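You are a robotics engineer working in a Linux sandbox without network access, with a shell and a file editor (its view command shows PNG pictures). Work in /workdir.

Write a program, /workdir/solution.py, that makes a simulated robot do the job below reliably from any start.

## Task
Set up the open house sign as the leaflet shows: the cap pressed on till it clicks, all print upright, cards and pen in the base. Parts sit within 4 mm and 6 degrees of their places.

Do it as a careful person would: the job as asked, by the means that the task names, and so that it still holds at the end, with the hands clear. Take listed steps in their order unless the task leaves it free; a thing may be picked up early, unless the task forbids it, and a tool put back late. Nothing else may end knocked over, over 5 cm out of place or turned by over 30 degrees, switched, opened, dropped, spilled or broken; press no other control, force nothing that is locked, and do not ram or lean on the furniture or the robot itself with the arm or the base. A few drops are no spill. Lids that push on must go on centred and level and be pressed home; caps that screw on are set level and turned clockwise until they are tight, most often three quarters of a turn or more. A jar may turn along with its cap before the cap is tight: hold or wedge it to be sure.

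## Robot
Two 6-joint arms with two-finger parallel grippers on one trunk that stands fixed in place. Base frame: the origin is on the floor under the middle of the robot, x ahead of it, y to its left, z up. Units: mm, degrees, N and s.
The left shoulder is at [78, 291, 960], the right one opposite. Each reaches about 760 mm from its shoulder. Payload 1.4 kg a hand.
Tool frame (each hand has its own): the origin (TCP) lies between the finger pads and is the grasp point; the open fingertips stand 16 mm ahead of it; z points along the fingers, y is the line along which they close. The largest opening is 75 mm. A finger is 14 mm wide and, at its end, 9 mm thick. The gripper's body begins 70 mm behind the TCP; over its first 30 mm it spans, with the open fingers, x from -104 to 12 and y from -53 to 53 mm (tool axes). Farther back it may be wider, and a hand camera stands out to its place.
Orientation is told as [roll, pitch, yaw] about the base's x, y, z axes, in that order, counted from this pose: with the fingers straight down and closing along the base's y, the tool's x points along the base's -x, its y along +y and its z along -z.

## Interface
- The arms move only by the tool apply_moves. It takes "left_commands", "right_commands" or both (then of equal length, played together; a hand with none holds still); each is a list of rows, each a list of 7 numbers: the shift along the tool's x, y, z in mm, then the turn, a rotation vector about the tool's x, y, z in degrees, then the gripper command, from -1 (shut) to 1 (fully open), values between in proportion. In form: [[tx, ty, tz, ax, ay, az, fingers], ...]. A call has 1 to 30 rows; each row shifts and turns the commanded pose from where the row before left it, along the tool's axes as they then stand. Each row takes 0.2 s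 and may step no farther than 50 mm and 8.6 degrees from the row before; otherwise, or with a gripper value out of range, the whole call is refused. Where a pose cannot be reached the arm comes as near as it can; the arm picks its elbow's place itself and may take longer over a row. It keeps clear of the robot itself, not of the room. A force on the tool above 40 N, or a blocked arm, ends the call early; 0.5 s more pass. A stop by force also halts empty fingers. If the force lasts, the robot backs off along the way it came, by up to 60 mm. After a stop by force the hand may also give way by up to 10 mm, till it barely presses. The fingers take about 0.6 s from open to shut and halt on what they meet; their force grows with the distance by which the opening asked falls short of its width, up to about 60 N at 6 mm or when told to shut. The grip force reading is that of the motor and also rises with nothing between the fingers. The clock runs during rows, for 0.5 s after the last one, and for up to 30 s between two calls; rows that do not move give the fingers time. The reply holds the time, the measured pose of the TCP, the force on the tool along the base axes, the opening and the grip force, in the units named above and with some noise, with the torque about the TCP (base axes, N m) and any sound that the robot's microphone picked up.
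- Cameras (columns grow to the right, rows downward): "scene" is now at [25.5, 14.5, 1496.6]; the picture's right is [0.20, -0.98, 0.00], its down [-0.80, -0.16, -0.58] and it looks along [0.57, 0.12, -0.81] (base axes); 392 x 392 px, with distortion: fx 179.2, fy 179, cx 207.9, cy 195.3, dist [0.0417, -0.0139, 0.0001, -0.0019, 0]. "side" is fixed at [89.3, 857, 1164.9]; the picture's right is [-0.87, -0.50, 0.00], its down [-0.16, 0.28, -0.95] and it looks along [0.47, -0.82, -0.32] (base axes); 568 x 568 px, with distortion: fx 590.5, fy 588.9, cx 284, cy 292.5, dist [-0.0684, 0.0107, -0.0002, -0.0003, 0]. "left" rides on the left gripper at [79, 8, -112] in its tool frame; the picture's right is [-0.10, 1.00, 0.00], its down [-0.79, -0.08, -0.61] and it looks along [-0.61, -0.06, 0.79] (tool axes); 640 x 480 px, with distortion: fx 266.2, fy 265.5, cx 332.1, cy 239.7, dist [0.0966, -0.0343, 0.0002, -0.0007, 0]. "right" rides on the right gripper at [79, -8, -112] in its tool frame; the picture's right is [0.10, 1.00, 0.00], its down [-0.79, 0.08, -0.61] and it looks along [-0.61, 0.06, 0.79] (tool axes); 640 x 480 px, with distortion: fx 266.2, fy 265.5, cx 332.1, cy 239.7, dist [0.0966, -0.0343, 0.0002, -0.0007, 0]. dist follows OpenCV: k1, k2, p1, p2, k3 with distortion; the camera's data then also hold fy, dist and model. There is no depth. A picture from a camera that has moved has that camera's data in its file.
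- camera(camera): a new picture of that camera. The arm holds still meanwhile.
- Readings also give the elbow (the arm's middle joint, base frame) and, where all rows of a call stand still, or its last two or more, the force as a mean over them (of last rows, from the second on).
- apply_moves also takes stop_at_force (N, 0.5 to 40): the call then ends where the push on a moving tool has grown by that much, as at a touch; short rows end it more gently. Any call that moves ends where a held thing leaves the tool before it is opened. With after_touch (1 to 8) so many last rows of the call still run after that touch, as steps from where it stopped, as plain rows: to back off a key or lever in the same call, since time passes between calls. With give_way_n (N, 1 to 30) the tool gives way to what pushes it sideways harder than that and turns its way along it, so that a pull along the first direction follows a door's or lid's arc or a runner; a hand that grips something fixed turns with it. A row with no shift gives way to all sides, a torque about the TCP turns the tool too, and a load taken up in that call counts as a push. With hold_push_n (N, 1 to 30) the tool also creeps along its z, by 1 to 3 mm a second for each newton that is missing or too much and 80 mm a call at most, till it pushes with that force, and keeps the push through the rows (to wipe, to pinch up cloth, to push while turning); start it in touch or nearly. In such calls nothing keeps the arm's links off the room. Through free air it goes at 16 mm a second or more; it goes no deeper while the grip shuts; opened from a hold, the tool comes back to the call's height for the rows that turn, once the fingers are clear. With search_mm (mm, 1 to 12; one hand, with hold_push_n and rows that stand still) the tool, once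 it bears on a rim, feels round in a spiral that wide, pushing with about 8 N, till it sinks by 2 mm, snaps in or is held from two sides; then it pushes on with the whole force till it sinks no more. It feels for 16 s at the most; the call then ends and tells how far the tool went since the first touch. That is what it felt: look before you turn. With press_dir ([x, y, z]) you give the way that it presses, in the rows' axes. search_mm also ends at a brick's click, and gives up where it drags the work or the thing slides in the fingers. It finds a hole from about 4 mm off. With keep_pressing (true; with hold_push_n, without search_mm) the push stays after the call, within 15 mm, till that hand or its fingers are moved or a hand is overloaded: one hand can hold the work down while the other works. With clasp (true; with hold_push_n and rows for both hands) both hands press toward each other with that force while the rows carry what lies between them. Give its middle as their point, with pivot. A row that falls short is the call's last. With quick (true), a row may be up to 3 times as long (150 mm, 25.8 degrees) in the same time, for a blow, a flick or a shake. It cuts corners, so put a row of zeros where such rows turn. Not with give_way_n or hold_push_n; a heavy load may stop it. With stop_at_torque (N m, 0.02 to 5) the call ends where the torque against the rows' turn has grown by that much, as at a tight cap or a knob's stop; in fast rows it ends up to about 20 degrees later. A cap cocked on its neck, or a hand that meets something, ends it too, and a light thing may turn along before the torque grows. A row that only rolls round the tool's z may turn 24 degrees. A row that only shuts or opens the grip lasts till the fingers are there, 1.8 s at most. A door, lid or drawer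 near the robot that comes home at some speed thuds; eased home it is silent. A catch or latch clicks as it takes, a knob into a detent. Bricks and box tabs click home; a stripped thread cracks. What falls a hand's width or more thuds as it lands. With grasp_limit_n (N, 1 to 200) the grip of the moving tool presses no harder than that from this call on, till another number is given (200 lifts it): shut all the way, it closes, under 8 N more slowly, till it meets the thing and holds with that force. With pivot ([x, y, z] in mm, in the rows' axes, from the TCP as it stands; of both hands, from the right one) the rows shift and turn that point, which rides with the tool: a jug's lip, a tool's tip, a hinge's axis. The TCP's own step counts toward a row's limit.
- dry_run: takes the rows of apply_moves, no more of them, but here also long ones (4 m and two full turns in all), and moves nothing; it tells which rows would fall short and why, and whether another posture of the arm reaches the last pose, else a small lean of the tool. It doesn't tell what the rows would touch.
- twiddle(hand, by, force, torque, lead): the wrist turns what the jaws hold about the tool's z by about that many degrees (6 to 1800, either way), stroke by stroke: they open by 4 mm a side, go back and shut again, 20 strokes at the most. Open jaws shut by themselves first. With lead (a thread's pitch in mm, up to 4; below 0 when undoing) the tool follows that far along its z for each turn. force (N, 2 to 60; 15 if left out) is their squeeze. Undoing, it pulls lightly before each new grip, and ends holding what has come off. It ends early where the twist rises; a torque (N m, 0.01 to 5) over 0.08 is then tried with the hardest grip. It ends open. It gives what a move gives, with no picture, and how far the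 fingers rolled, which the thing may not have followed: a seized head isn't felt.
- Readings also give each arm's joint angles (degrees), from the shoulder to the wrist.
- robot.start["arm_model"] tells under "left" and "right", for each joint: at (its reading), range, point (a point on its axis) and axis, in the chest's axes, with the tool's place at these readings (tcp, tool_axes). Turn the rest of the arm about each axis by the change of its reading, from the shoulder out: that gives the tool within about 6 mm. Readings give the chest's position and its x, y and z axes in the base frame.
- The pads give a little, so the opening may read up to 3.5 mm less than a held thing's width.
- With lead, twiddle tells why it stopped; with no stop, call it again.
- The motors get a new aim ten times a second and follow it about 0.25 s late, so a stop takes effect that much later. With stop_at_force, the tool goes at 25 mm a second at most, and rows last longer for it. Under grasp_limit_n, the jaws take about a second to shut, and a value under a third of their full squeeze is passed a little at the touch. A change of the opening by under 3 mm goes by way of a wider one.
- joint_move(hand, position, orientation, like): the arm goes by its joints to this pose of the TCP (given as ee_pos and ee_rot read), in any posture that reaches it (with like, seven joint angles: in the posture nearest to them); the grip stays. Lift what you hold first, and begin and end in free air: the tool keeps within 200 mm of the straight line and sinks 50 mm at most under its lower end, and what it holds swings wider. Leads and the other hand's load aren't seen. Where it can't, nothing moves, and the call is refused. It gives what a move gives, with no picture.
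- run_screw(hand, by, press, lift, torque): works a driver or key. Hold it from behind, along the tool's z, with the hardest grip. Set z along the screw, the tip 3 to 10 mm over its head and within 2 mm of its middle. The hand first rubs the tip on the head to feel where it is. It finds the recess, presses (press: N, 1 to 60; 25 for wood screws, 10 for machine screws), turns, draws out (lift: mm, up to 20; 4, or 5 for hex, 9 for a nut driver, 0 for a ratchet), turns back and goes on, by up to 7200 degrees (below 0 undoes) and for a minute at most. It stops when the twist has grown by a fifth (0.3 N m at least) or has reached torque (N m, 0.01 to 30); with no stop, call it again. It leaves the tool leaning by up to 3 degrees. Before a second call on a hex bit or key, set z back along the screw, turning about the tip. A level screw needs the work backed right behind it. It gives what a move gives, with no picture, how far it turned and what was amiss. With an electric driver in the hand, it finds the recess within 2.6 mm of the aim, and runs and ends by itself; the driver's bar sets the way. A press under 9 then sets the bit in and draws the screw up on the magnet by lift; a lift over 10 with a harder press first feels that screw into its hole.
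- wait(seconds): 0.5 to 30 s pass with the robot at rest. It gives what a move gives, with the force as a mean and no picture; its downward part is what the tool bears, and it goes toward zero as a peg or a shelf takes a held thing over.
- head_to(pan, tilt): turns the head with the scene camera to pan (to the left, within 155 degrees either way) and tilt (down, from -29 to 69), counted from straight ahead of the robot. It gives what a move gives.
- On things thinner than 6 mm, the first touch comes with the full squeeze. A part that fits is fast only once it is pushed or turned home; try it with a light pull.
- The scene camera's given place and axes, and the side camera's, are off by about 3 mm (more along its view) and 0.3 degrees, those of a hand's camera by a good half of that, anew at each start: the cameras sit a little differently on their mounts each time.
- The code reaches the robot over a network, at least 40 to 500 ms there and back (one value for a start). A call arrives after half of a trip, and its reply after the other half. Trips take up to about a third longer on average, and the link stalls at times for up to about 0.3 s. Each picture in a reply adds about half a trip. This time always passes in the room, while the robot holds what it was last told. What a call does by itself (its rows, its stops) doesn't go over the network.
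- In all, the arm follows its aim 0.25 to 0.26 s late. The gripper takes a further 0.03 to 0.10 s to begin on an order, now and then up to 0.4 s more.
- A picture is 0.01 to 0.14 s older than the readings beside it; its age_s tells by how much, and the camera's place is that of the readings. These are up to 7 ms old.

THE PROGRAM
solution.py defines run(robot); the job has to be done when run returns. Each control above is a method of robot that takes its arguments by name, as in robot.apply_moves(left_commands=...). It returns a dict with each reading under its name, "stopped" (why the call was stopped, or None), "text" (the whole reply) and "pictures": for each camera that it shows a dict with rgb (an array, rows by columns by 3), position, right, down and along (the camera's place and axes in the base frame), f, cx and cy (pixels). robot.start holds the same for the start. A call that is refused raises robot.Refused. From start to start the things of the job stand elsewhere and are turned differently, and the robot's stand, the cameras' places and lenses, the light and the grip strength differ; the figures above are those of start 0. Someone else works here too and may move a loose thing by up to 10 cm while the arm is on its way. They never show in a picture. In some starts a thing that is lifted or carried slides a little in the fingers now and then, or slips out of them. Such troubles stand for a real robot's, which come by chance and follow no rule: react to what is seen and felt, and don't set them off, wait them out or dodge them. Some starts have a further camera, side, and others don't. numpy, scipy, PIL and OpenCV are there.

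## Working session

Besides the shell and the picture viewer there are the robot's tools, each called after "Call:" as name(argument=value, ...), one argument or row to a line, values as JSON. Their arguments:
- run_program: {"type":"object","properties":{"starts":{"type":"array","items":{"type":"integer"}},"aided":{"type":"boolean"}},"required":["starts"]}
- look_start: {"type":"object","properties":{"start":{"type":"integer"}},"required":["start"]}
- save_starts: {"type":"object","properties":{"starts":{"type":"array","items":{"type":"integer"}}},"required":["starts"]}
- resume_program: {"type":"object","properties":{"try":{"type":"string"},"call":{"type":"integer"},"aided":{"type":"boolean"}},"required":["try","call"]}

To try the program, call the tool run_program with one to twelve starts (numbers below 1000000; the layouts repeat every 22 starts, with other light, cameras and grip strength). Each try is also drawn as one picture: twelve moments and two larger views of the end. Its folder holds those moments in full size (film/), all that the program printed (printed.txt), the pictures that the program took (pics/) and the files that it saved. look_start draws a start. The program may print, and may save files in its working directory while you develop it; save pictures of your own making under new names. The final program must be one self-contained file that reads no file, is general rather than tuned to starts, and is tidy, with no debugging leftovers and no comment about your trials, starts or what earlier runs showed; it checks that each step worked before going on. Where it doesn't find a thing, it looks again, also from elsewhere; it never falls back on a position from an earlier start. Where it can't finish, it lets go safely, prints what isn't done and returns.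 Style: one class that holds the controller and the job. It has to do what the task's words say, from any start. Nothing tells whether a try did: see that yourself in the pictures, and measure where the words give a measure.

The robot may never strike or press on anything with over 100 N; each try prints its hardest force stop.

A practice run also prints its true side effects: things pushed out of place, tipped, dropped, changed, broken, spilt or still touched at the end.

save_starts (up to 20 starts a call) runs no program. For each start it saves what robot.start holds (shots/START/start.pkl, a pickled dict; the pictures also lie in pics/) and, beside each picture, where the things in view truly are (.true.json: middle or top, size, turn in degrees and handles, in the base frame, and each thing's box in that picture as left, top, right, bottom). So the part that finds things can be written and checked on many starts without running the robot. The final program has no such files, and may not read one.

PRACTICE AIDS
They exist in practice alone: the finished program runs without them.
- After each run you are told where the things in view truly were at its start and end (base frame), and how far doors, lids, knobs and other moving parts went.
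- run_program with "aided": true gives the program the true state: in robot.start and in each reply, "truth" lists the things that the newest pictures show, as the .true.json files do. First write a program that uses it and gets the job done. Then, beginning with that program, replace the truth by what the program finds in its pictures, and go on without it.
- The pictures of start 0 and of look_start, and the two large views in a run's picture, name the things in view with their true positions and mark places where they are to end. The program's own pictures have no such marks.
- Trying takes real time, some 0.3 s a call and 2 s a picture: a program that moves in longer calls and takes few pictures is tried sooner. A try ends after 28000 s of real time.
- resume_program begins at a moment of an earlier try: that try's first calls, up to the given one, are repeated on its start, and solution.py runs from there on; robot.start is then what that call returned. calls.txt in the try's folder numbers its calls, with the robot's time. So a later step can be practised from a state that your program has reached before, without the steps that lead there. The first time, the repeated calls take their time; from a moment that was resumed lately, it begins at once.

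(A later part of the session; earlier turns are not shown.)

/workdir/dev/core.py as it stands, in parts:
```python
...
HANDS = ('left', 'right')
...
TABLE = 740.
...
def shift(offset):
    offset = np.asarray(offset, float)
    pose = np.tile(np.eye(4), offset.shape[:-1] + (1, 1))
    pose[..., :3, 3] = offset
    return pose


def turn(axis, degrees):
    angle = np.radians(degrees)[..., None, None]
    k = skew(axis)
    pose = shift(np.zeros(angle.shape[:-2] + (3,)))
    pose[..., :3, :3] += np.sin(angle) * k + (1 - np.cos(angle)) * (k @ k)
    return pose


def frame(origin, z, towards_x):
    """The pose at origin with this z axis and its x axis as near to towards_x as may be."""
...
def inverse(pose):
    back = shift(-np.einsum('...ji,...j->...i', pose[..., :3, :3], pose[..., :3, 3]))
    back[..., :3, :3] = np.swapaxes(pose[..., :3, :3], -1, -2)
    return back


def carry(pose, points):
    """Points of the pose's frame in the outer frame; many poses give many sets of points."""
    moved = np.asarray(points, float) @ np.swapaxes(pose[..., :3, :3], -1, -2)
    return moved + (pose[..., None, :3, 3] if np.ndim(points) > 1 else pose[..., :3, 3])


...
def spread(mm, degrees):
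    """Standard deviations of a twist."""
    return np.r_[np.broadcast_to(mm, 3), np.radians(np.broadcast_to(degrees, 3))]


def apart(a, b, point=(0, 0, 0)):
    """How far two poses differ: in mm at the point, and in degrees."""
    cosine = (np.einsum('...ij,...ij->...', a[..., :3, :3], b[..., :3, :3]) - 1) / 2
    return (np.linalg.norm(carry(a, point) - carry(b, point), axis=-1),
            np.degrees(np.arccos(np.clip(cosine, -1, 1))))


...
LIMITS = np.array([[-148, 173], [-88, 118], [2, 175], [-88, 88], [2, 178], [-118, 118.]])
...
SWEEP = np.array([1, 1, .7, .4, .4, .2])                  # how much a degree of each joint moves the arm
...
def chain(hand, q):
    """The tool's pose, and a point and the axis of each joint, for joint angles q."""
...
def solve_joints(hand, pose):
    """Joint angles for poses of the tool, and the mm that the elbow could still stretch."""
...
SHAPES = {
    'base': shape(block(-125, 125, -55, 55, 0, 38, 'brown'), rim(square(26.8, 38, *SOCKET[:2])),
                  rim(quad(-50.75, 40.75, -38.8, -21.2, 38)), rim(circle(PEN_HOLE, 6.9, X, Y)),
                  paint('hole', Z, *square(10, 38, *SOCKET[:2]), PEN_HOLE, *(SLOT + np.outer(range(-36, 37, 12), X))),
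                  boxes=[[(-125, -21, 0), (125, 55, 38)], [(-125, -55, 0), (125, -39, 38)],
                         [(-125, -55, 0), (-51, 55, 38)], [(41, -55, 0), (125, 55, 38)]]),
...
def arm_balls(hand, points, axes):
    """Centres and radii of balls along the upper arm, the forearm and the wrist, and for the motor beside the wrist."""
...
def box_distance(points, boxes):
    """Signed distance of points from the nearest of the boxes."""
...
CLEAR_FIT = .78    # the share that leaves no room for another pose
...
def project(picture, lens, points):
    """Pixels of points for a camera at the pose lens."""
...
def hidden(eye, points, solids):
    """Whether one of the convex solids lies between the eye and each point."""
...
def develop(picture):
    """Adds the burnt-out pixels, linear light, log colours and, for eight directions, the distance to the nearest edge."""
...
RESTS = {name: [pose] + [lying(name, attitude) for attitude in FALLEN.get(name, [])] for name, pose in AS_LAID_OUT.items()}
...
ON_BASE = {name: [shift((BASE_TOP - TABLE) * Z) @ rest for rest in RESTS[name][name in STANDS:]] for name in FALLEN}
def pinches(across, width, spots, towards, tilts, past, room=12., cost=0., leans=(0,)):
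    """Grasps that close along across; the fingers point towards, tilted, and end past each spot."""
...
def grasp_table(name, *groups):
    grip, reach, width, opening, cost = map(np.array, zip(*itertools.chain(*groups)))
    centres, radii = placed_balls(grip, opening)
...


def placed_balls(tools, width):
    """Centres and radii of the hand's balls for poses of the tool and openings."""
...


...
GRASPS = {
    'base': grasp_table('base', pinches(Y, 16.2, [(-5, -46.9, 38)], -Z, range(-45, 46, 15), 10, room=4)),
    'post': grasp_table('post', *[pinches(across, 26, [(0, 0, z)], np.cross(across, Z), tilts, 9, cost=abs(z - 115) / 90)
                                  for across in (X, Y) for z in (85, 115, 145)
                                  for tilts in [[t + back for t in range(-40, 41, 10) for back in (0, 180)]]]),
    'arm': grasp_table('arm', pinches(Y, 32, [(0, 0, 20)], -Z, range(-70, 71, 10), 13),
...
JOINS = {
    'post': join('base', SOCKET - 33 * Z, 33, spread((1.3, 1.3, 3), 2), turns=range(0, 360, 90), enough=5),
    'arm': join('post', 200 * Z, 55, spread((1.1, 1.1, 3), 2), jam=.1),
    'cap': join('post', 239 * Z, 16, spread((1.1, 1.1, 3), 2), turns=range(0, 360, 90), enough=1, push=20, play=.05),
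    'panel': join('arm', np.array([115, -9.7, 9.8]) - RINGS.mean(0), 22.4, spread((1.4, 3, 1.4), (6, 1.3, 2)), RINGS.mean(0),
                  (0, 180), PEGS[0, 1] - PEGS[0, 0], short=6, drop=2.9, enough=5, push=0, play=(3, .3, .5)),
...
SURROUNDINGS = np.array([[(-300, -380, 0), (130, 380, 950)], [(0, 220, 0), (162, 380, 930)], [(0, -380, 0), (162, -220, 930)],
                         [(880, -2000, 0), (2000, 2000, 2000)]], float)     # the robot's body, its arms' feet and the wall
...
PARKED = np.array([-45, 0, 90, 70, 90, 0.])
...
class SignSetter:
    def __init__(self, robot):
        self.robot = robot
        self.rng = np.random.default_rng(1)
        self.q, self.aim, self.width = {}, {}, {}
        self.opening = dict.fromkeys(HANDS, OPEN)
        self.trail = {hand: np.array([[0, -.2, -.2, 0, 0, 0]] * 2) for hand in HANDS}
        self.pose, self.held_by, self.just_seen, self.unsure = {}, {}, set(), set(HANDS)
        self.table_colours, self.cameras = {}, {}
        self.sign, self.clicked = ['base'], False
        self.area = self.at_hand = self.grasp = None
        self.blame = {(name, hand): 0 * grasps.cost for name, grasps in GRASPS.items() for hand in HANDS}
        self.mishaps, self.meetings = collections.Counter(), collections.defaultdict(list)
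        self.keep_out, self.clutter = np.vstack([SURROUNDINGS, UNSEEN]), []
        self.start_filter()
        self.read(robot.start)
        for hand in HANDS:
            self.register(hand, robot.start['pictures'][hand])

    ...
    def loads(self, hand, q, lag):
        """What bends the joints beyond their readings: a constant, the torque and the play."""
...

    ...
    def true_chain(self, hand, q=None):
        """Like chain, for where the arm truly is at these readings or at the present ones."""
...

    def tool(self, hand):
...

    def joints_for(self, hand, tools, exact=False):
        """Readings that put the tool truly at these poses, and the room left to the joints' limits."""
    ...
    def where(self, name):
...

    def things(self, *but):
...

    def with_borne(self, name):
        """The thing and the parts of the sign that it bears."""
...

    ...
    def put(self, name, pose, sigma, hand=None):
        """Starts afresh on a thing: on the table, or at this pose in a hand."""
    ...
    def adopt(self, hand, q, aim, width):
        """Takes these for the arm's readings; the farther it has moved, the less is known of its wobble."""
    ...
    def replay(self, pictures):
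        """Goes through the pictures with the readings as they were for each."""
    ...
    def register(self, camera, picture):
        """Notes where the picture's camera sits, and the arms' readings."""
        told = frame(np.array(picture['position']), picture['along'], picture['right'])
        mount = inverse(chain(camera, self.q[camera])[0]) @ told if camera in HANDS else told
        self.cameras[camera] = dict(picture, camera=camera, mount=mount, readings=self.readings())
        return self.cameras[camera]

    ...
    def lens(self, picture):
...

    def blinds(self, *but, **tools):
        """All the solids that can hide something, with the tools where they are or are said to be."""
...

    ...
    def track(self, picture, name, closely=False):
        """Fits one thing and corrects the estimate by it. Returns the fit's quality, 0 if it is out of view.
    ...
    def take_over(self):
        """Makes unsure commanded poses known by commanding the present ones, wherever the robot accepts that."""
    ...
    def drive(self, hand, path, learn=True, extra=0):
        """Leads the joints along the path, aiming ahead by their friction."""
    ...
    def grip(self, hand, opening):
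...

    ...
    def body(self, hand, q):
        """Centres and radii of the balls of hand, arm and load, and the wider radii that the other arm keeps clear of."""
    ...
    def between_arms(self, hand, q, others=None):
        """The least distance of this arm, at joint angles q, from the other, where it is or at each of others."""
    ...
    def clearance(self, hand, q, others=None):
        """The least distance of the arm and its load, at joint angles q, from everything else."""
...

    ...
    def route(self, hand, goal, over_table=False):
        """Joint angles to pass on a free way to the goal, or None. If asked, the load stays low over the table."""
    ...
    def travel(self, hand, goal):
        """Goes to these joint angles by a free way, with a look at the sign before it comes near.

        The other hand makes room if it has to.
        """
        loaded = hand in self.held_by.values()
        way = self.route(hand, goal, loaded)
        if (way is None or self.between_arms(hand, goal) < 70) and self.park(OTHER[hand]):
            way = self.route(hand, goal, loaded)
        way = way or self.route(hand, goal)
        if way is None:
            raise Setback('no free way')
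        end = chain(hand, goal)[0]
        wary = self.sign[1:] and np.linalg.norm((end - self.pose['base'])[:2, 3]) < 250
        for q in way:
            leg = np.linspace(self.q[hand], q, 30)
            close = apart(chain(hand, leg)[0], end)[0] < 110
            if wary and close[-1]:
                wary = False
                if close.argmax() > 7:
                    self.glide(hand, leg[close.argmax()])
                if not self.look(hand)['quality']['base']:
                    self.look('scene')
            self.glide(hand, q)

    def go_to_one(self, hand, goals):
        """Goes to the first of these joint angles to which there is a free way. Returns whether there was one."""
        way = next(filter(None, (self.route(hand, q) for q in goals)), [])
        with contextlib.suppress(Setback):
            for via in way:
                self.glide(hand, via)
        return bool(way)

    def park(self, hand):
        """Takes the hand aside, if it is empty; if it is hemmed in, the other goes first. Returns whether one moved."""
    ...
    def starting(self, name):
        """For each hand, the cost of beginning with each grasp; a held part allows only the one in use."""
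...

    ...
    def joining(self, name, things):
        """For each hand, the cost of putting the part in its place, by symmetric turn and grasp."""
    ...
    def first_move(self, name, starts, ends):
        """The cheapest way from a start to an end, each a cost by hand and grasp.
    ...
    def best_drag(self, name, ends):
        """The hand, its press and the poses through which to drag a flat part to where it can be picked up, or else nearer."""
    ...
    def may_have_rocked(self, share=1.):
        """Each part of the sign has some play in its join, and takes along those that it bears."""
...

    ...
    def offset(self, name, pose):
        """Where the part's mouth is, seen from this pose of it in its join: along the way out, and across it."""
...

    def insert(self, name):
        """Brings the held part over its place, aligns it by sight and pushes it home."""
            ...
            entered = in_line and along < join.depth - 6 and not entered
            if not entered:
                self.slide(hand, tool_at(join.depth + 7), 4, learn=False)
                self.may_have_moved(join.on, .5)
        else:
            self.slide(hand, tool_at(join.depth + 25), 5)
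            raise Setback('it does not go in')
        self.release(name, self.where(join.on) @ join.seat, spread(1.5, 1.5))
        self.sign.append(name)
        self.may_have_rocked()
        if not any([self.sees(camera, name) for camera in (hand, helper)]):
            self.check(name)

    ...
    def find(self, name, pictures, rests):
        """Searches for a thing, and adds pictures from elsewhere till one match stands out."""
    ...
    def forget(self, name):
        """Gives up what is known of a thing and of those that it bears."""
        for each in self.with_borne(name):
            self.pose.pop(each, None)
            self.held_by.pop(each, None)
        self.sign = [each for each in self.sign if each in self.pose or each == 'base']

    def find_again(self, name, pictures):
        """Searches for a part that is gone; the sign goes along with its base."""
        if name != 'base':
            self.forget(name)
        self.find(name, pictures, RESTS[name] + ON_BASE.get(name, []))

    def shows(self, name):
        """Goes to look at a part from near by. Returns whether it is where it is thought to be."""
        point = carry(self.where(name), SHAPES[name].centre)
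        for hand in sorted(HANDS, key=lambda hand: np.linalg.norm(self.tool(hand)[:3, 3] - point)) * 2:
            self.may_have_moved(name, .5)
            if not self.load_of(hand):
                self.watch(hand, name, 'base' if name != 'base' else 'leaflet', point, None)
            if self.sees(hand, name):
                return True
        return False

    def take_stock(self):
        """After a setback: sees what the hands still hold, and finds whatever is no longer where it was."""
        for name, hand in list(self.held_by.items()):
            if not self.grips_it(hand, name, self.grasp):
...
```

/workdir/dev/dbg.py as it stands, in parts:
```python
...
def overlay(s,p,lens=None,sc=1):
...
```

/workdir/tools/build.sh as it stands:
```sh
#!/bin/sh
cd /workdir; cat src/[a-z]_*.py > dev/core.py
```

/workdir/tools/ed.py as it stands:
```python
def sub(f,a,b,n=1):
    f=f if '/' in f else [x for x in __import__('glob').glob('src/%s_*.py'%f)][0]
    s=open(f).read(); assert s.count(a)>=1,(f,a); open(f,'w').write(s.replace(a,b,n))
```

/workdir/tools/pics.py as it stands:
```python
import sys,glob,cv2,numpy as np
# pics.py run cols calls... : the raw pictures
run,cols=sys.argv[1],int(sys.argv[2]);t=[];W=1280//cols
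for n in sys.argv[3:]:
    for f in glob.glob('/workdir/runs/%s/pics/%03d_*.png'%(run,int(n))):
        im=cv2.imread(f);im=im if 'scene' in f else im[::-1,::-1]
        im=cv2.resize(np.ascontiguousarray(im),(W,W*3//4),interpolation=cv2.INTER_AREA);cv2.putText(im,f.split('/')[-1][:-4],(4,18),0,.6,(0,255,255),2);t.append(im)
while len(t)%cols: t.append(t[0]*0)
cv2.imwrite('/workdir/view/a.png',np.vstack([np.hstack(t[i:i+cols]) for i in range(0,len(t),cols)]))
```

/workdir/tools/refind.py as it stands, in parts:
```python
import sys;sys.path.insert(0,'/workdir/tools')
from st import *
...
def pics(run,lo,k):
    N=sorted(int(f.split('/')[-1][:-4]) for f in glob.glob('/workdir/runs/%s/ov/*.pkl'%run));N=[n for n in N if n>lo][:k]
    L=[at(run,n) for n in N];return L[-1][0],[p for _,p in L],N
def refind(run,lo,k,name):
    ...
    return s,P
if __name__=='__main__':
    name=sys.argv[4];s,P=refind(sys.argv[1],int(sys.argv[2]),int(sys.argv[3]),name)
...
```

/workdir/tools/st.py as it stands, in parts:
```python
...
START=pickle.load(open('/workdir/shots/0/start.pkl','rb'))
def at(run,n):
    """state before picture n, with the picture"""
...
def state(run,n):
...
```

View /workdir/view/a.png

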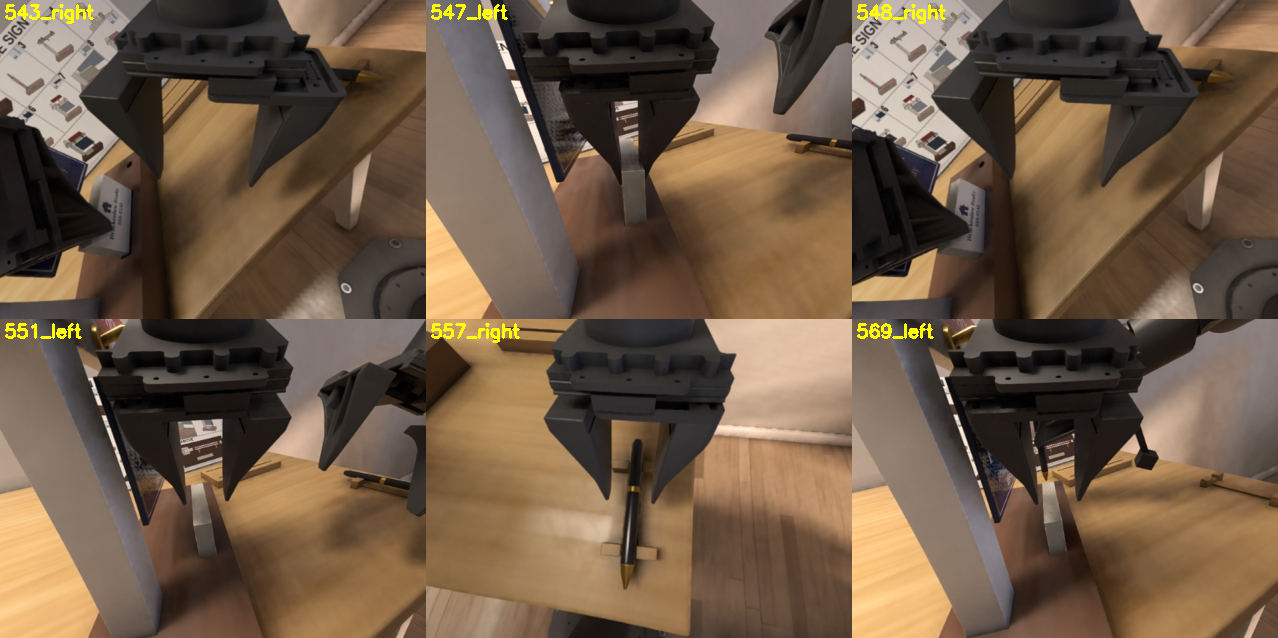

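```bash
cd /workdir; awk '$2>1590 && $2<1900' runs/038_start356/calls.txt | grep -v apply_moves | awk '{printf "%s:%d ",$1,$2}'; echo; ls runs/038_start356/pics | grep png | awk -F_ '$1>590 && $1<680' | tr '\n' ' '; grep -a END runs/036*/log.txt
```

```text
592:1597 596:1649 598:1652 600:1656 602:1659 604:1689 607:1727 609:1737 615:1751 617:1754 620:1760 622:1764 625:1771 627:1774 629:1778 631:1781 633:1791 636:1809 638:1818 643:1841 646:1852 649:1862 652:1867 655:1875 659:1889 661:1892 664:1898 
591_left.png 595_right.png 596_left.png 598_right.png 599_left.png 601_right.png 605_left.png 607_left.png 610_right.png 611_left.png 613_right.png 619_right.png 621_right.png 623_right.png 625_right.png 626_left.png 629_right.png 630_left.png 632_right.png 636_right.png 640_right.png 643_right.png 648_right.png 650_right.png 652_right.png 654_right.png 656_right.png 660_right.png 662_right.png 668_left.png 670_left.png 673_left.png 675_left.png 678_right.png runs/036_start320/log.txt:[464] END real 1472 cpu 396 sim 1168
runs/036_start323/log.txt:[520] END real 1739 cpu 541 sim 1504
runs/036_start324/log.txt:[472] END real 1362 cpu 307 sim 1207
runs/036_start326/log.txt:[451] END real 1371 cpu 360 sim 1141
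runs/036_start327/log.txt:[511] END real 1550 cpu 417 sim 1335
runs/036_start329/log.txt:[450] END real 1411 cpu 338 sim 1139
```

```bash
cd /workdir; python3 tools/pics.py 038_start356 4 605 607 610 611 613 619 621 623 625 626 629 630 632 636 640 643; grep -c . runs/038_start356/calls.txt; grep -av "camera\|apply_moves" runs/038_start356/calls.txt | tr '\n' ';' | cut -c1-900
```

```text
1036
1 0.8 s joint_move;2 1.7 s joint_move;3 3.0 s head_to;36 110.8 s joint_move;37 111.6 s joint_move;379 789.6 s joint_move;380 790.4 s joint_move;427 895.5 s joint_move;428 896.2 s joint_move;
```

View /workdir/view/a.png

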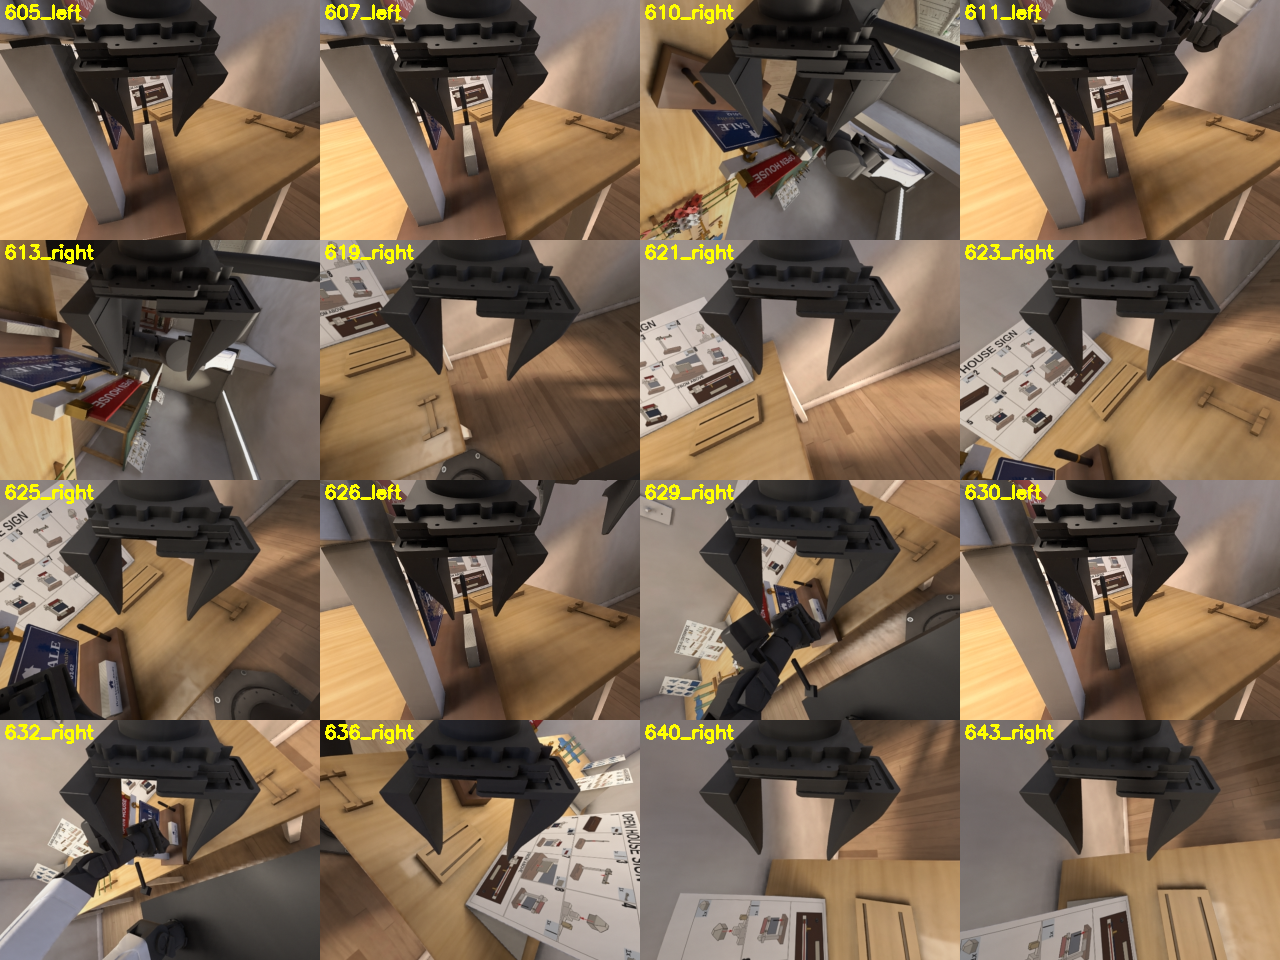

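```bash
cd /workdir; cat runs/038_start356/pics/611_left.json | tr -d ' \n' | cut -c1-600; echo; cat > tools/remake.py <<'E'
import sys,json;sys.path.insert(0,'/workdir/tools')
from st import *
def load(run,n):
    f=glob.glob('/workdir/runs/%s/pics/%03d_*.png'%(run,n))[0];cam=f.split('_')[-1][:-4]
    p=json.load(open(f[:-4]+'.json'));p['rgb']=cv2.imread(f)[...,::-1].copy();return cam,p
def remake(run,calls,base,yaw_,sign):
    """a state from hand pictures and the true base pose"""
    s=SignSetter(Record(start=START));P=[]
    for n in calls:
        cam,p=load(run,n);told=frame(np.array(p['position']),p['along'],p['right'])
        q=solve_joints(cam,told@inverse(s.cameras[cam]['mount']))[0];s.adopt(cam,q,q,75.);P.append(develop(s.register(cam,p)))
    s.put('base',shift((*base,TABLE))@turn(Z,yaw_),spread((1,1,.2),(.05,.05,.5)))
    for n in sign: s.put(n,s.pose[JOINS[n].on]@JOINS[n].seat,spread(1,1));s.sign.append(n)
    s.keep_out=SURROUNDINGS
    for k in range(2):
        for p in s.replay(P): print(p['camera'],[(n,round(s.track(p,n),2)) for n in s.sign])
    return s,P
E
cat > /tmp/t.py <<'E'
import sys;sys.path.insert(0,'/workdir/tools')
from remake import *
s,P=remake('038_start356',[611,623],(380,259),-18,list(JOINS))
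s.area=np.array([300,-120]),np.array([650,650])
pickle.dump(s.__dict__|{'robot':None},open('/tmp/s356.pkl','wb'))
h='left';q=s.q[h];print('q',q,'clear',s.clearance(h,q),'arms',s.between_arms(h,q))
c,r,_=s.body(h,q)
for n,M in s.things().items():
    d=box_distance(carry(inverse(M),c),SHAPES[n].boxes)-r;print(n,d.min().round(),d.argmin())
d=box_distance(c,s.keep_out)-r;print('room',d.min(),d.argmin(),'table',(c[:,2]-r).min()-TABLE)
for i in range(4):
    t=time.time();w=s.route(h,PARKED);print(w and len(w),time.time()-t)
for b in range(0,121,20):
    qq,room=s.joints_for(h,s.tool(h)@shift(-b*Z));print(b,qq,room.round(),s.clearance(h,qq).round())
E
python3 /tmp/t.py
```

```text
{"position":[184.0,281.3,940.3],"right":[0.3722,0.9191,0.1294],"down":[0.3544,-0.2696,0.8955],"along":[0.8579,-0.2874,-0.426],"f":266.2,"cx":332.1,"cy":239.7,"fy":265.5,"dist":[0.0966,-0.0343,0.0002,-0.0007,0],"model":"radial","age_s":0.029}

left [('base', np.float64(0.82)), ('post', np.float64(0.76)), ('arm', 0), ('cap', 0), ('panel', np.float64(0.46)), ('strip', 0), ('cards', np.float64(1.0)), ('pen', np.float64(0.98))]
right [('base', np.float64(0.89)), ('post', 0), ('arm', np.float64(0.68)), ('cap', 0), ('panel', np.float64(0.81)), ('strip', 0), ('cards', 0), ('pen', np.float64(0.94))]
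left [('base', np.float64(0.94)), ('post', np.float64(0.76)), ('arm', 0), ('cap', 0), ('panel', np.float64(0.48)), ('strip', 0), ('cards', np.float64(1.0)), ('pen', np.float64(0.98))]
right [('base', np.float64(0.94)), ('post', 0), ('arm', np.float64(0.68)), ('cap', 0), ('panel', np.float64(0.81)), ('strip', 0), ('cards', 0), ('pen', np.float64(0.85))]
q [ 16.5 -16.6 144.5  24.6  94.2  -2.7] clear -10.655313422074084 arms 35.69640795351854
base 83.0 1
post -11.0 26
arm -10.0 28
cap 8.0 35
panel -7.0 28
strip 6.0 28
cards 57.0 16
pen 135.0 29
room -6.034979755727697 41 table 116.9907332193626
None 6.158865213394165
None 5.802128076553345
None 7.09456205368042
None 5.869903802871704
0 [ 16.5 -16.6 144.5  24.6  94.2  -2.7] 30.0 -11.0
20 [ 16.9 -20.8 142.9  30.4  94.3  -2.4] 32.0 -12.0
40 [ 17.3 -24.5 140.9  36.2  94.5  -2. ] 34.0 -12.0
60 [ 17.8 -27.7 138.5  41.8  94.7  -1.6] 37.0 -8.0
80 [ 18.3 -30.4 135.7  47.3  94.9  -1.1] 39.0 -3.0
100 [ 18.8 -32.6 132.7  52.6  95.2  -0.6] 35.0 -1.0
120 [ 19.5 -34.3 129.4  57.7  95.5  -0.1] 30.0 8.0
```

```bash
cd /workdir; python3 - <<'E'
import sys;sys.path.insert(0,'tools')
from ed import sub
sub('e','''    def travel(self, hand, goal):''','''    def way_out(self, hand):
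        """Joint angles that lead the arm into the open, hardly nearer to anything than it is; None if none are needed or found."""
        start, gap = self.q[hand], self.clearance(hand, self.q[hand])
        ways = np.array([[start, start]])
        for _ in range(60 * (gap < 25)):
            ways = ways[self.rng.integers(0, len(ways), 300)]
            tips = ways[:, -1] + .6 * (ways[:, -1] - ways[:, -2]) + self.rng.normal(size=(300, 6)) * .3 / SWEEP ** .5
            tips = np.clip(tips, LIMITS[:, 0] + 1, LIMITS[:, 1] - 1)
            gaps = self.clearance(hand, tips)
            best = [i for i in np.argsort(-gaps - .25 * abs(tips - start) @ SWEEP)[:30] if gaps[i] > min(gap, 10) - 2]
            if not best:
                break
            ways = np.concatenate([ways[best], tips[best, None]], 1)
            if gaps[best[0]] > 40:
                return ways[0, 2:]
        return None

    def wriggle_free(self, hand):
        """Takes a hemmed-in arm into the open, with its fingers as they are. Returns whether it moved."""
        wanted, self.opening[hand] = self.opening[hand], min(self.opening[hand], self.width[hand])
        way = self.way_out(hand)
        if way is not None:
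            self.take_over()
            self.drive(hand, way, learn=False)
        self.opening[hand] = wanted
        return way is not None

    def travel(self, hand, goal):''')
E
sh tools/build.sh; cat > /tmp/t.py <<'E'
import sys;sys.path.insert(0,'/workdir/tools')
from remake import *
s=SignSetter(Record(start=START));s.__dict__.update(pickle.load(open('/tmp/s356.pkl','rb')))
h='left';q=s.q[h]
for w in (75,32):
  s.width[h]=s.opening[h]=w
  for i in range(3):
    t=time.time();W=s.way_out(h)
    if W is None: print(None);continue
    T=s.true_chain(h,W)[0];print(w,len(W),'%.1fs'%(time.time()-t),s.clearance(h,q).round(),s.clearance(h,W).round().astype(int).tolist(),'step',np.linalg.norm(np.diff(T[:,:3,3],axis=0),axis=1).max().round(),T[-1,:3,3]-T[0,:3,3])
    s.q[h]=s.aim[h]=W[-1];s.opening[h]=75;r=s.route(h,PARKED);print('  then',r and len(r));s.q[h]=s.aim[h]=q;s.opening[h]=w
E
python3 /tmp/t.py
```

```text
75 28 1.7s -11.0 [-9, -7, -2, 2, 9, 12, 15, 16, 19, 21, 22, 22, 22, 24, 25, 26, 27, 28, 29, 29, 31, 32, 33, 34, 36, 37, 38, 40] step 12.0 [-99.6 -43.3  46.3]
  then 3
75 43 2.3s -11.0 [-9, -6, -6, -3, -3, 1, 5, 7, 11, 15, 19, 19, 20, 23, 25, 25, 26, 26, 27, 27, 27, 27, 28, 28, 28, 29, 28, 28, 29, 30, 31, 33, 34, 35, 36, 37, 37, 37, 37, 38, 39, 39, 40] step 10.0 [-102.9  -41.2   48.2]
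  then 4
75 46 2.5s -11.0 [-10, -8, -5, -3, -3, 6, 9, 11, 15, 17, 18, 19, 19, 21, 21, 21, 22, 23, 23, 23, 24, 25, 26, 26, 28, 28, 29, 31, 32, 33, 35, 36, 37, 38, 38, 39, 39, 38, 38, 38, 38, 39, 38, 39, 38, 40] step 12.0 [-90.  -27.9  79.4]
  then 2
32 17 0.9s -6.0 [-1, 3, 8, 13, 18, 20, 26, 27, 29, 31, 32, 34, 34, 34, 35, 37, 42] step 20.0 [111.2 -37.3 152.9]
  then 2
32 16 0.8s -6.0 [-3, 0, 5, 10, 16, 22, 25, 25, 29, 29, 30, 31, 33, 34, 36, 41] step 18.0 [102.5 -36.  146.6]
  then 2
32 17 0.9s -6.0 [-2, 0, 4, 9, 12, 17, 23, 24, 25, 28, 30, 31, 34, 36, 37, 39, 42] step 19.0 [106.8 -30.  169.8]
  then 2
```

```bash
cd /workdir; python3 - <<'E'
import sys;sys.path.insert(0,'tools')
from ed import sub
sub('e','gaps[best[0]] > 40:','gaps[best[0]] > 32:')
sub('e','''            self.drive(hand, way, learn=False)
        self.opening''','''            self.drive(hand, ndimage.zoom(way, (2, 1), order=1), learn=False)
        self.opening''')
sub('e','''                return ways[0, 2:]''','''                return ways[0, 1:]''')
sub('e','''        way = way or self.route(hand, goal)
        if way is None:
''','''        way = way or self.route(hand, goal)
        if way is None and self.wriggle_free(hand):
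            way = self.route(hand, goal, loaded) or self.route(hand, goal)
        if way is None:
''')
sub('e','''        way = next(filter(None, (self.route(hand, q) for q in goals)), [])
        with contextlib.suppress(Setback):
            for via in way:
''','''        def first_way():
            return next(filter(None, (self.route(hand, q) for q in goals)), [])

        way = first_way()
        with contextlib.suppress(Setback):
            if not way and self.wriggle_free(hand):
                way = first_way()
            for via in way:
''')
sub('e','''        self.sign, self.clicked = ['base'], False
''','''        self.sign, self.clicked, self.once_joined, self.lost_at = ['base'], False, set(), {}
''')
sub('g','''        self.sign.append(name)
        self.may_have_rocked()
''','''        self.sign.append(name)
        self.once_joined.add(name)
        self.may_have_rocked()
''')
sub('h','''        for each in self.with_borne(name):
            self.pose.pop(each, None)
            self.held_by.pop(each, None)
''','''        for each in self.pose.keys() & self.with_borne(name):
            self.lost_at[each] = self.where(each)
            del self.pose[each]
            self.held_by.pop(each, None)
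''')
sub('h','''        if name != 'base':
            self.forget(name)
        self.find(name, pictures, RESTS[name] + ON_BASE.get(name, []))
''','''        if name != 'base':
            self.forget(name)
        if name == 'base' or not self.shows_in_place(name):
            self.find(name, pictures, RESTS[name] + ON_BASE.get(name, []))

    def shows_in_place(self, name):
        """Whether a part that was lost near its place is found there; unless it is all the way in, it counts as loose."""
        join = JOINS[name]
        seat = self.where(join.on) @ join.seat if join.on in self.sign else None
        if seat is None or apart(self.lost_at[name], seat, join.mouth)[0] > join.depth + 40:
            return False
        self.put(name, seat, spread(2, 2))
        if not self.shows(name):
            self.pose.pop(name)
        elif name in self.once_joined or self.offset(name, join.seat)[0] < join.enough:
            self.sign.append(name)
        return name in self.pose
''')
E
grep -a -B6 "no free way" runs/036_start323/log.txt | cut -c1-200
```

```text
[411] DONE cards real 1319 sim 1097
[411] SAVED done_cards
[411] TAKE pen left 20
[411] route left False None 0.0s
[411] route right False None 32.2s
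[411] route left False None 0.0s
[411] SETBACK pen no free way ['work', 'bring', 'bring', 'take', 'take', 'travel']
--
[424] watch left from [-115.4  259.8  249.3] doubt 2.18
[425] look left pen 0.85 ~ bas 0.88 arm 0.73 pan 0.39
[425] TAKE pen left 2
[425] route left False None 0.0s
[426] route left False None 19.1s
[426] route left False None 18.7s
[426] SETBACK pen no free way ['work', 'bring', 'bring', 'take', 'take', 'travel']
```

```bash
cd /workdir; python3 - <<'E'
import sys;sys.path.insert(0,'tools')
from ed import sub
sub('h','''        join = JOINS[name]
        seat = self.where(join.on) @ join.seat if join.on in self.sign else None
        if seat is None or apart(self.lost_at[name], seat, join.mouth)[0] > join.depth + 40:
            return False
''','''        join = JOINS[name]
        if join.on not in self.sign:
            return False
        seat = self.where(join.on) @ join.seat
        if name not in self.once_joined and apart(self.lost_at[name], seat, join.mouth)[0] > join.depth + 40:
            return False
''')
E
sh tools/build.sh; cat > /tmp/t.py <<'E'
import sys;sys.path.insert(0,'/workdir/tools')
from st import *
for n,g in ((411,20),(426,2)):
    s=state('036_start323',n);G=GRASPS['pen']
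    goal=s.joints_for('left',s.where('pen')@G.reach[g]@shift(-40*Z),True)[0]
    print(n,{h:(s.q[h],s.clearance(h,s.q[h]).round(),s.opening[h]) for h in HANDS},'goal',goal,s.clearance('left',goal).round(),s.between_arms('left',goal).round())
    for h in HANDS:
        W=s.way_out(h);print(h,None if W is None else s.clearance(h,W).round().astype(int).tolist())
        if W is not None: s.q[h]=s.aim[h]=W[-1]
    t=time.time();r=s.route('right',PARKED);print('park right',r and len(r),time.time()-t)
    if r: s.q['right']=s.aim['right']=PARKED
    t=time.time();r=s.route('left',goal);print('route',r and len(r),time.time()-t)
E
python3 /tmp/t.py
```

```text
411 {'left': (array([-33.9,  44. ,  96.4,  55.1,  46.4,  80.8]), np.float64(38.0), np.float64(35.5)), 'right': (array([ 67.6,  58.1,  56.9,  27.1, 119.6,  19.5]), np.float64(6.0), np.float64(32.0))} goal [  49.3   65.1   46.1   79.3   58.8 -109.3] -133.0 -133.0
left None
right [6, 12, 16, 19, 22, 23, 24, 23, 26, 25, 26, 27, 27, 28, 29, 32, 35]
park right None 6.527662515640259
route None 0.006821393966674805
426 {'left': (array([ 11.3,  -5.9, 163.1,  -2.2,  39.8,  96.1]), np.float64(27.0), np.float64(35.5)), 'right': (array([-45.3,   0. ,  89.7,  70.1,  89.7,  -0.5]), np.float64(120.0), 75.0)} goal [  51.5   62.3   51.4   75.3   58.4 -106.6] 37.0 217.0
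left None
right None
park right 1 0.012114524841308594
route 4 11.813477039337158
```

```bash
cd /workdir; python3 - <<'E'
import sys;sys.path.insert(0,'tools')
from ed import sub
sub('e','''        if way is None and self.wriggle_free(hand):
''','''        if way is None and (self.wriggle_free(hand) or self.park(hand)):
''')
E
sh tools/build.sh; cat > tools/cases.py <<'E'
import sys;sys.path.insert(0,'/workdir/tools')
from st import *
CASES=[('037_start330',443,'panel'),('037_start332',319,'panel'),('035_start305',393,'panel'),('032_start276',512,'panel'),('032_start283',350,'panel'),('032_start280',707,'panel'),
 ('037_start339',395,'strip'),('035_start301',494,'strip'),('035_start307',270,'strip'),('032_start282',728,'strip'),('037_start339',649,'pen'),('035_start304',893,'pen')]
def case(run,n,name):
    s=state(run,n);s.blame={(k,h):0*g.cost for k,g in GRASPS.items() for h in HANDS};s.once_joined=set();s.lost_at={};s.meetings=collections.defaultdict(list);return s
if __name__=='__main__':
    t=[]
    for run,n,name in CASES:
        s=case(run,n,name);c=carry(s.where(name),SHAPES[name].centre);print(run,n,name,c,'up',s.where(name)[2,:3].round(2).tolist())
        best=None
        for f in glob.glob('/workdir/runs/%s/ov/*.pkl'%run):
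            k=int(os.path.basename(f)[:3])
            if n-32<k<=n:
                b,p=pickle.load(open(f,'rb'))
                if p['camera']=='scene': continue
                u=SignSetter(Record(start=START));u.__dict__.update(pickle.loads(b));L=u.lens(p);px=project(p,L,c);d=np.linalg.norm(L[:3,3]-c)
                sc=np.linalg.norm((px-(332,150))/(320,150))+d/500+3*hidden(L[:3,3],c[None]+5*Z,u.blinds(*u.pose))[0]
                if best is None or sc<best[0]: best=(sc,k,px,d)
        u,p=at(run,best[1]);u.pose=dict(s.pose);u.held_by={}
        im=np.ascontiguousarray(overlay(u,p)[::-1,::-1]);r=int(170*266/best[3])
        cr=cv2.resize(cv2.getRectSubPix(im,(2*r,2*r),tuple(map(float,best[2]))),(320,320),interpolation=cv2.INTER_CUBIC)[::-1,::-1].copy()
        cv2.putText(cr,'%s %s'%(run[-3:],name),(4,18),0,.6,(0,255,255),2);t.append(cr)
    cv2.imwrite('/workdir/view/a.png',np.vstack([np.hstack(t[i:i+4]) for i in range(0,12,4)]))
E
python3 tools/cases.py
```

```text
037_start330 443 panel [605.1 115.3 781.7] up [-0.04, -1.0, -0.02]
037_start332 319 panel [684.5  44.6 798.3] up [0.11, -0.82, 0.57]
035_start305 393 panel [639.3  24.9 772.6] up [-0.08, -0.99, 0.11]
032_start276 512 panel [ 571.6 -194.4  743.8] up [0.02, -1.0, 0.01]
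032_start283 350 panel [683.8 -56.6 743.8] up [0.0, -1.0, 0.03]
032_start280 707 panel [576.7   3.8 744.9] up [-0.03, -1.0, -0.01]
037_start339 395 strip [ 557.6 -209.8  764.5] up [-0.08, 0.3, -0.95]
035_start301 494 strip [497.4 -54.4 777.9] up [0.01, 0.0, -1.0]
035_start307 270 strip [556.   -8.1 766.5] up [0.05, 0.11, -0.99]
032_start282 728 strip [ 537.2 -129.4  742. ] up [-0.0, -1.0, -0.0]
037_start339 649 pen [495.6  31.8 744.3] up [-0.0, -1.0, -0.01]
035_start304 893 pen [ 436.9 -221.6  745. ] up [0.0, -1.0, -0.01]
```

View /workdir/view/a.png

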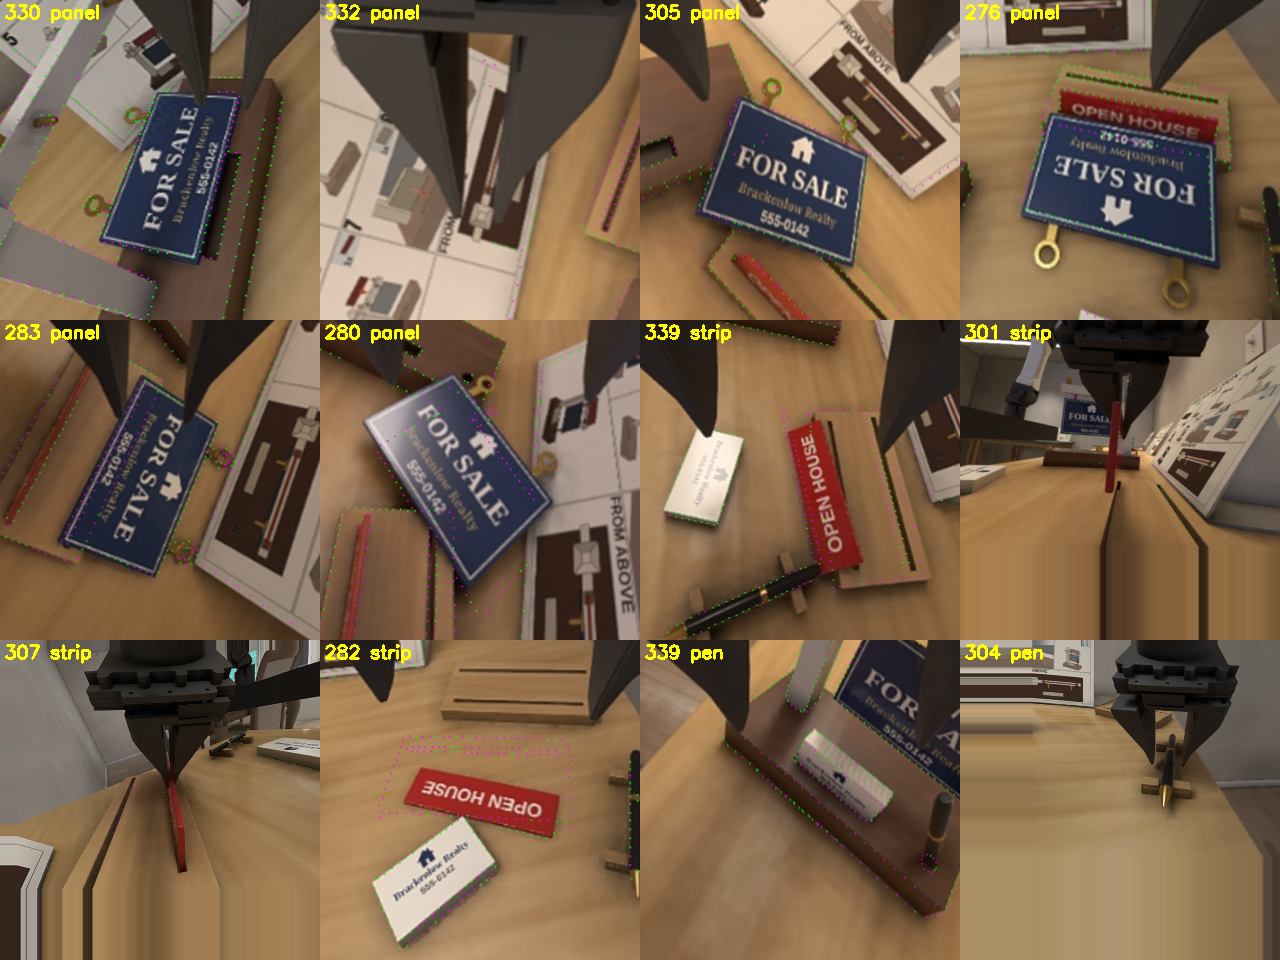

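```bash
cd /workdir; python3 - <<'E'
import sys;sys.path.insert(0,'tools')
from ed import sub
sub('d',"pinches(X, 11.5, [(0, 0, 75)], Y, range(-30, 31, 15), 3, cost=3.),","pinches(X, 11.5, [(0, 0, z) for z in (60, 80)], Y, range(-30, 31, 15), 3, room=6, cost=3.),")
sub('d','''PRESSES = {'panel': grasp_table('panel', pinches(X, 60, [(0, 0, z) for z in (15, 52, 90)], Y, range(-40, 41, 20), -5, room=0),
                                pinches(Z, 60, [(x, 0, 52) for x in (-65, 0, 65)], Y, range(-40, 41, 20), -5, room=0)),
           'strip': grasp_table('strip', pinches(X, 45, [(x, 0, 21) for x in (-40, 0, 40)], Y, range(-40, 41, 20), -5, room=0)),
           'cards': grasp_table('cards', pinches(X, 45, [(0, 0, 25)], Y, range(-40, 41, 20), -11, room=0))}
''','''SLANTS = range(-60, 61, 20)
PRESSES = {'panel': grasp_table('panel', pinches(X, 60, [(0, 0, z) for z in (15, 52, 90)], Y, SLANTS, -5, room=0),
                                pinches(Z, 60, [(x, 0, 52) for x in (-65, 0, 65)], Y, SLANTS, -5, room=0)),
           'strip': grasp_table('strip', pinches(X, 45, [(x, 0, 21) for x in (-40, 0, 40)], Y, SLANTS, -5, room=0),
                                pinches(Z, 12, [(x, 0, 21) for x in (-55, 0, 55)], Y, SLANTS, -5, room=0)),
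           'cards': grasp_table('cards', pinches(X, 45, [(0, 0, 25)], Y, SLANTS, -11, room=0),
                                pinches(Z, 20, [(0, 0, 25)], Y, SLANTS, -11, room=0))}
''')
sub('f','''        tools = ways[:, None, ::2] @ presses.grip[:, None]
''','''        ways = ways @ inverse(start) @ self.pose[name]
        tools = ways[:, None, ::2] @ presses.grip[:, None]
''')
sub('h','''            suspect = name == self.at_hand and name not in self.sign and name not in self.held_by and best < CLEAR_FIT
''','''            loose = name == self.at_hand and name not in self.sign and name not in self.held_by
            suspect = loose and (best < CLEAR_FIT or mishaps > 2)
''')
E
sh tools/build.sh; cat > /tmp/t.py <<'E'
import sys;sys.path.insert(0,'/workdir/tools')
from cases import *
from refind import refind
LO={'037_start330':420,'037_start332':296,'035_start305':365,'032_start276':490,'032_start283':325,'032_start280':331,'037_start339':372,'035_start301':470,'035_start307':248,'032_start282':707,'035_start304':870}
for run,n,name in CASES[int(sys.argv[1])::2]:
    if n==649: continue
    s,P=refind(run,LO[run],9,name);s.once_joined=set();s.lost_at={};s.meetings=collections.defaultdict(list)
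    if run=='032_start282': s.pose.pop('holder')
    ends={h:c.min(0) for h,c in s.joining(name,s.things(name)).items()}
    t=time.time()
    try: h,g,mv=s.first_move(name,s.starting(name),ends);print('   plan',h,g,mv and mv[1])
    except Setback as e:
        try:
            h,p,way=s.best_drag(name,ends);c=SHAPES[name].centre;print('   drag',h,p,carry(way[0],c),'->',carry(way[-1],c),round(yaw(way[-1]@inverse(way[0]))),'fingers',(way[0]@PRESSES[name].grip[p])[:3,2].round(2).tolist(),'%.0fs'%(time.time()-t))
        except (Setback,KeyError) as e: print('   ',e)
    sys.stdout.flush()
E
python3 /tmp/t.py 0 > /tmp/a.txt 2>&1 & python3 /tmp/t.py 1 > /tmp/b.txt 2>&1; wait; cat /tmp/a.txt /tmp/b.txt
```

```text
037_start330 panel 0.29 rival 0.15 quality 0.87 [605.  115.6 781.1] up [-0.02, -1.0, -0.0] 11s
    there is no way to drag it
035_start305 panel 0.25p rival 0.08 quality 0.86 [638.6  26.6 772.6] up [-0.08, -0.99, 0.13] 11s
    there is no way to drag it
032_start283 panel 0.35p rival 0.00 quality 1.00 [683.6 -56.9 754.1] up [-0.01, -0.98, -0.21] 10s
    there is no way to drag it
037_start339 strip 0.22p rival 0.00 quality 0.83 [ 571.3 -216.5  769.5] up [-0.16, -0.97, -0.18] 8s
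   plan right 230 16
035_start307 strip 0.45 rival 0.07 quality 1.00 [554.3  -6.7 766.1] up [-0.0, 0.0, 1.0] 6s
   plan left 95 None
037_start332 panel 0.03 rival 0.03 quality 0.64 [136.9 130.6 743.5] up [0.0, -1.0, 0.02] 10s
    there is no way to drag it
032_start276 panel 0.30 rival 0.00 quality 0.89 [ 571.6 -194.6  743.7] up [0.03, -1.0, 0.01] 9s
   drag right 11 [ 571.6 -194.6  743.7] -> [ 487.3 -151.3  743.7] -3 fingers [0.32, -0.15, -0.94] 7s
032_start280 panel 0.20p rival 0.04 quality 0.82 [569.4  12.8 763.3] up [-0.03, -0.99, 0.13] 9s
   drag right 11 [569.4  12.8 763.3] -> [386.4 -10.7 763.3] 75 fingers [0.29, 0.35, -0.89] 4s
035_start301 strip 0.54p rival 0.00 quality 1.00 [497.4 -54.3 777.9] up [-0.01, 0.0, 1.0] 8s
   plan right 144 None
032_start282 strip 0.38 rival 0.17 quality 0.00 [ 537.2 -129.4  742. ] up [0.0, -1.0, 0.0] 8s
   plan right 233 24
035_start304 pen 0.64 rival 0.37 quality 0.92 [ 436.5 -221.6  745.3] up [0.0, -1.0, -0.0] 6s
   plan right 43 104
```

```bash
cd /workdir; cat > /tmp/t.py <<'E'
import sys;sys.path.insert(0,'/workdir/tools')
from cases import *
from refind import refind
LO={'037_start330':420,'035_start305':365,'032_start283':325}
for run,n,name in CASES:
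    if run not in LO or name!='panel': continue
    s,P=refind(run,LO[run],9,name);s.once_joined=set();s.lost_at={};s.meetings=collections.defaultdict(list)
    pickle.dump(s.__dict__|{'robot':None,'cameras':None},open('/tmp/case_%s.pkl'%run[-3:],'wb'))
    G=PRESSES[name];T=s.pose[name]@G.grip;th=s.things(name);print(len(T),'base',s.pose['base'][:2,3],yaw(s.pose['base']))
    for h in HANDS:
        q,room=s.joints_for(h,T);c,r=placed_balls(T,G.opening)
        f=s.gap(c[:,:30],r[:30],th);b=s.gap(c[:,30:],r[30:],th);a=s.gap(*arm_balls(h,*chain(h,q)[1:]),th)
        for i in np.argsort(-room)[:9]:
            if room[i]>-8: print('  ',h,i,T[i,:3,2].round(2).tolist(),'room %d fing %d body %d arm %d'%(room[i],f[i],b[i],a[i]))
E
python3 /tmp/t.py
```

```text
037_start330 panel 0.29 rival 0.15 quality 0.87 [605.  115.6 781.1] up [-0.02, -1.0, -0.0] 10s
36 base [554.2 113.4] -59.248305394898054
   left 18 [0.16, -0.28, -0.95] room 24 fing 8 body -34 arm -36
   left 5 [0.28, 0.19, -0.94] room 7 fing 6 body 0 arm -21
   left 24 [0.16, -0.28, -0.95] room 1 fing 6 body -35 arm -35
   left 11 [0.28, 0.19, -0.94] room -1 fing 6 body -35 arm -24
   left 4 [0.28, 0.19, -0.94] room -3 fing 6 body -27 arm 46
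   left 19 [0.16, -0.28, -0.95] room -6 fing 8 body -26 arm -27
   left 10 [0.28, 0.19, -0.94] room -7 fing 6 body 1 arm 5
035_start305 panel 0.25p rival 0.08 quality 0.86 [638.6  26.6 772.6] up [-0.08, -0.99, 0.13] 11s
36 base [509.1 138.1] -12.04058881679471
   right 5 [0.32, 0.34, -0.88] room -1 fing 7 body 47 arm 23
032_start283 panel 0.35p rival 0.00 quality 1.00 [683.6 -56.9 754.1] up [-0.01, -0.98, -0.21] 10s
36 base [518.1 131.6] -10.947688599717653
```

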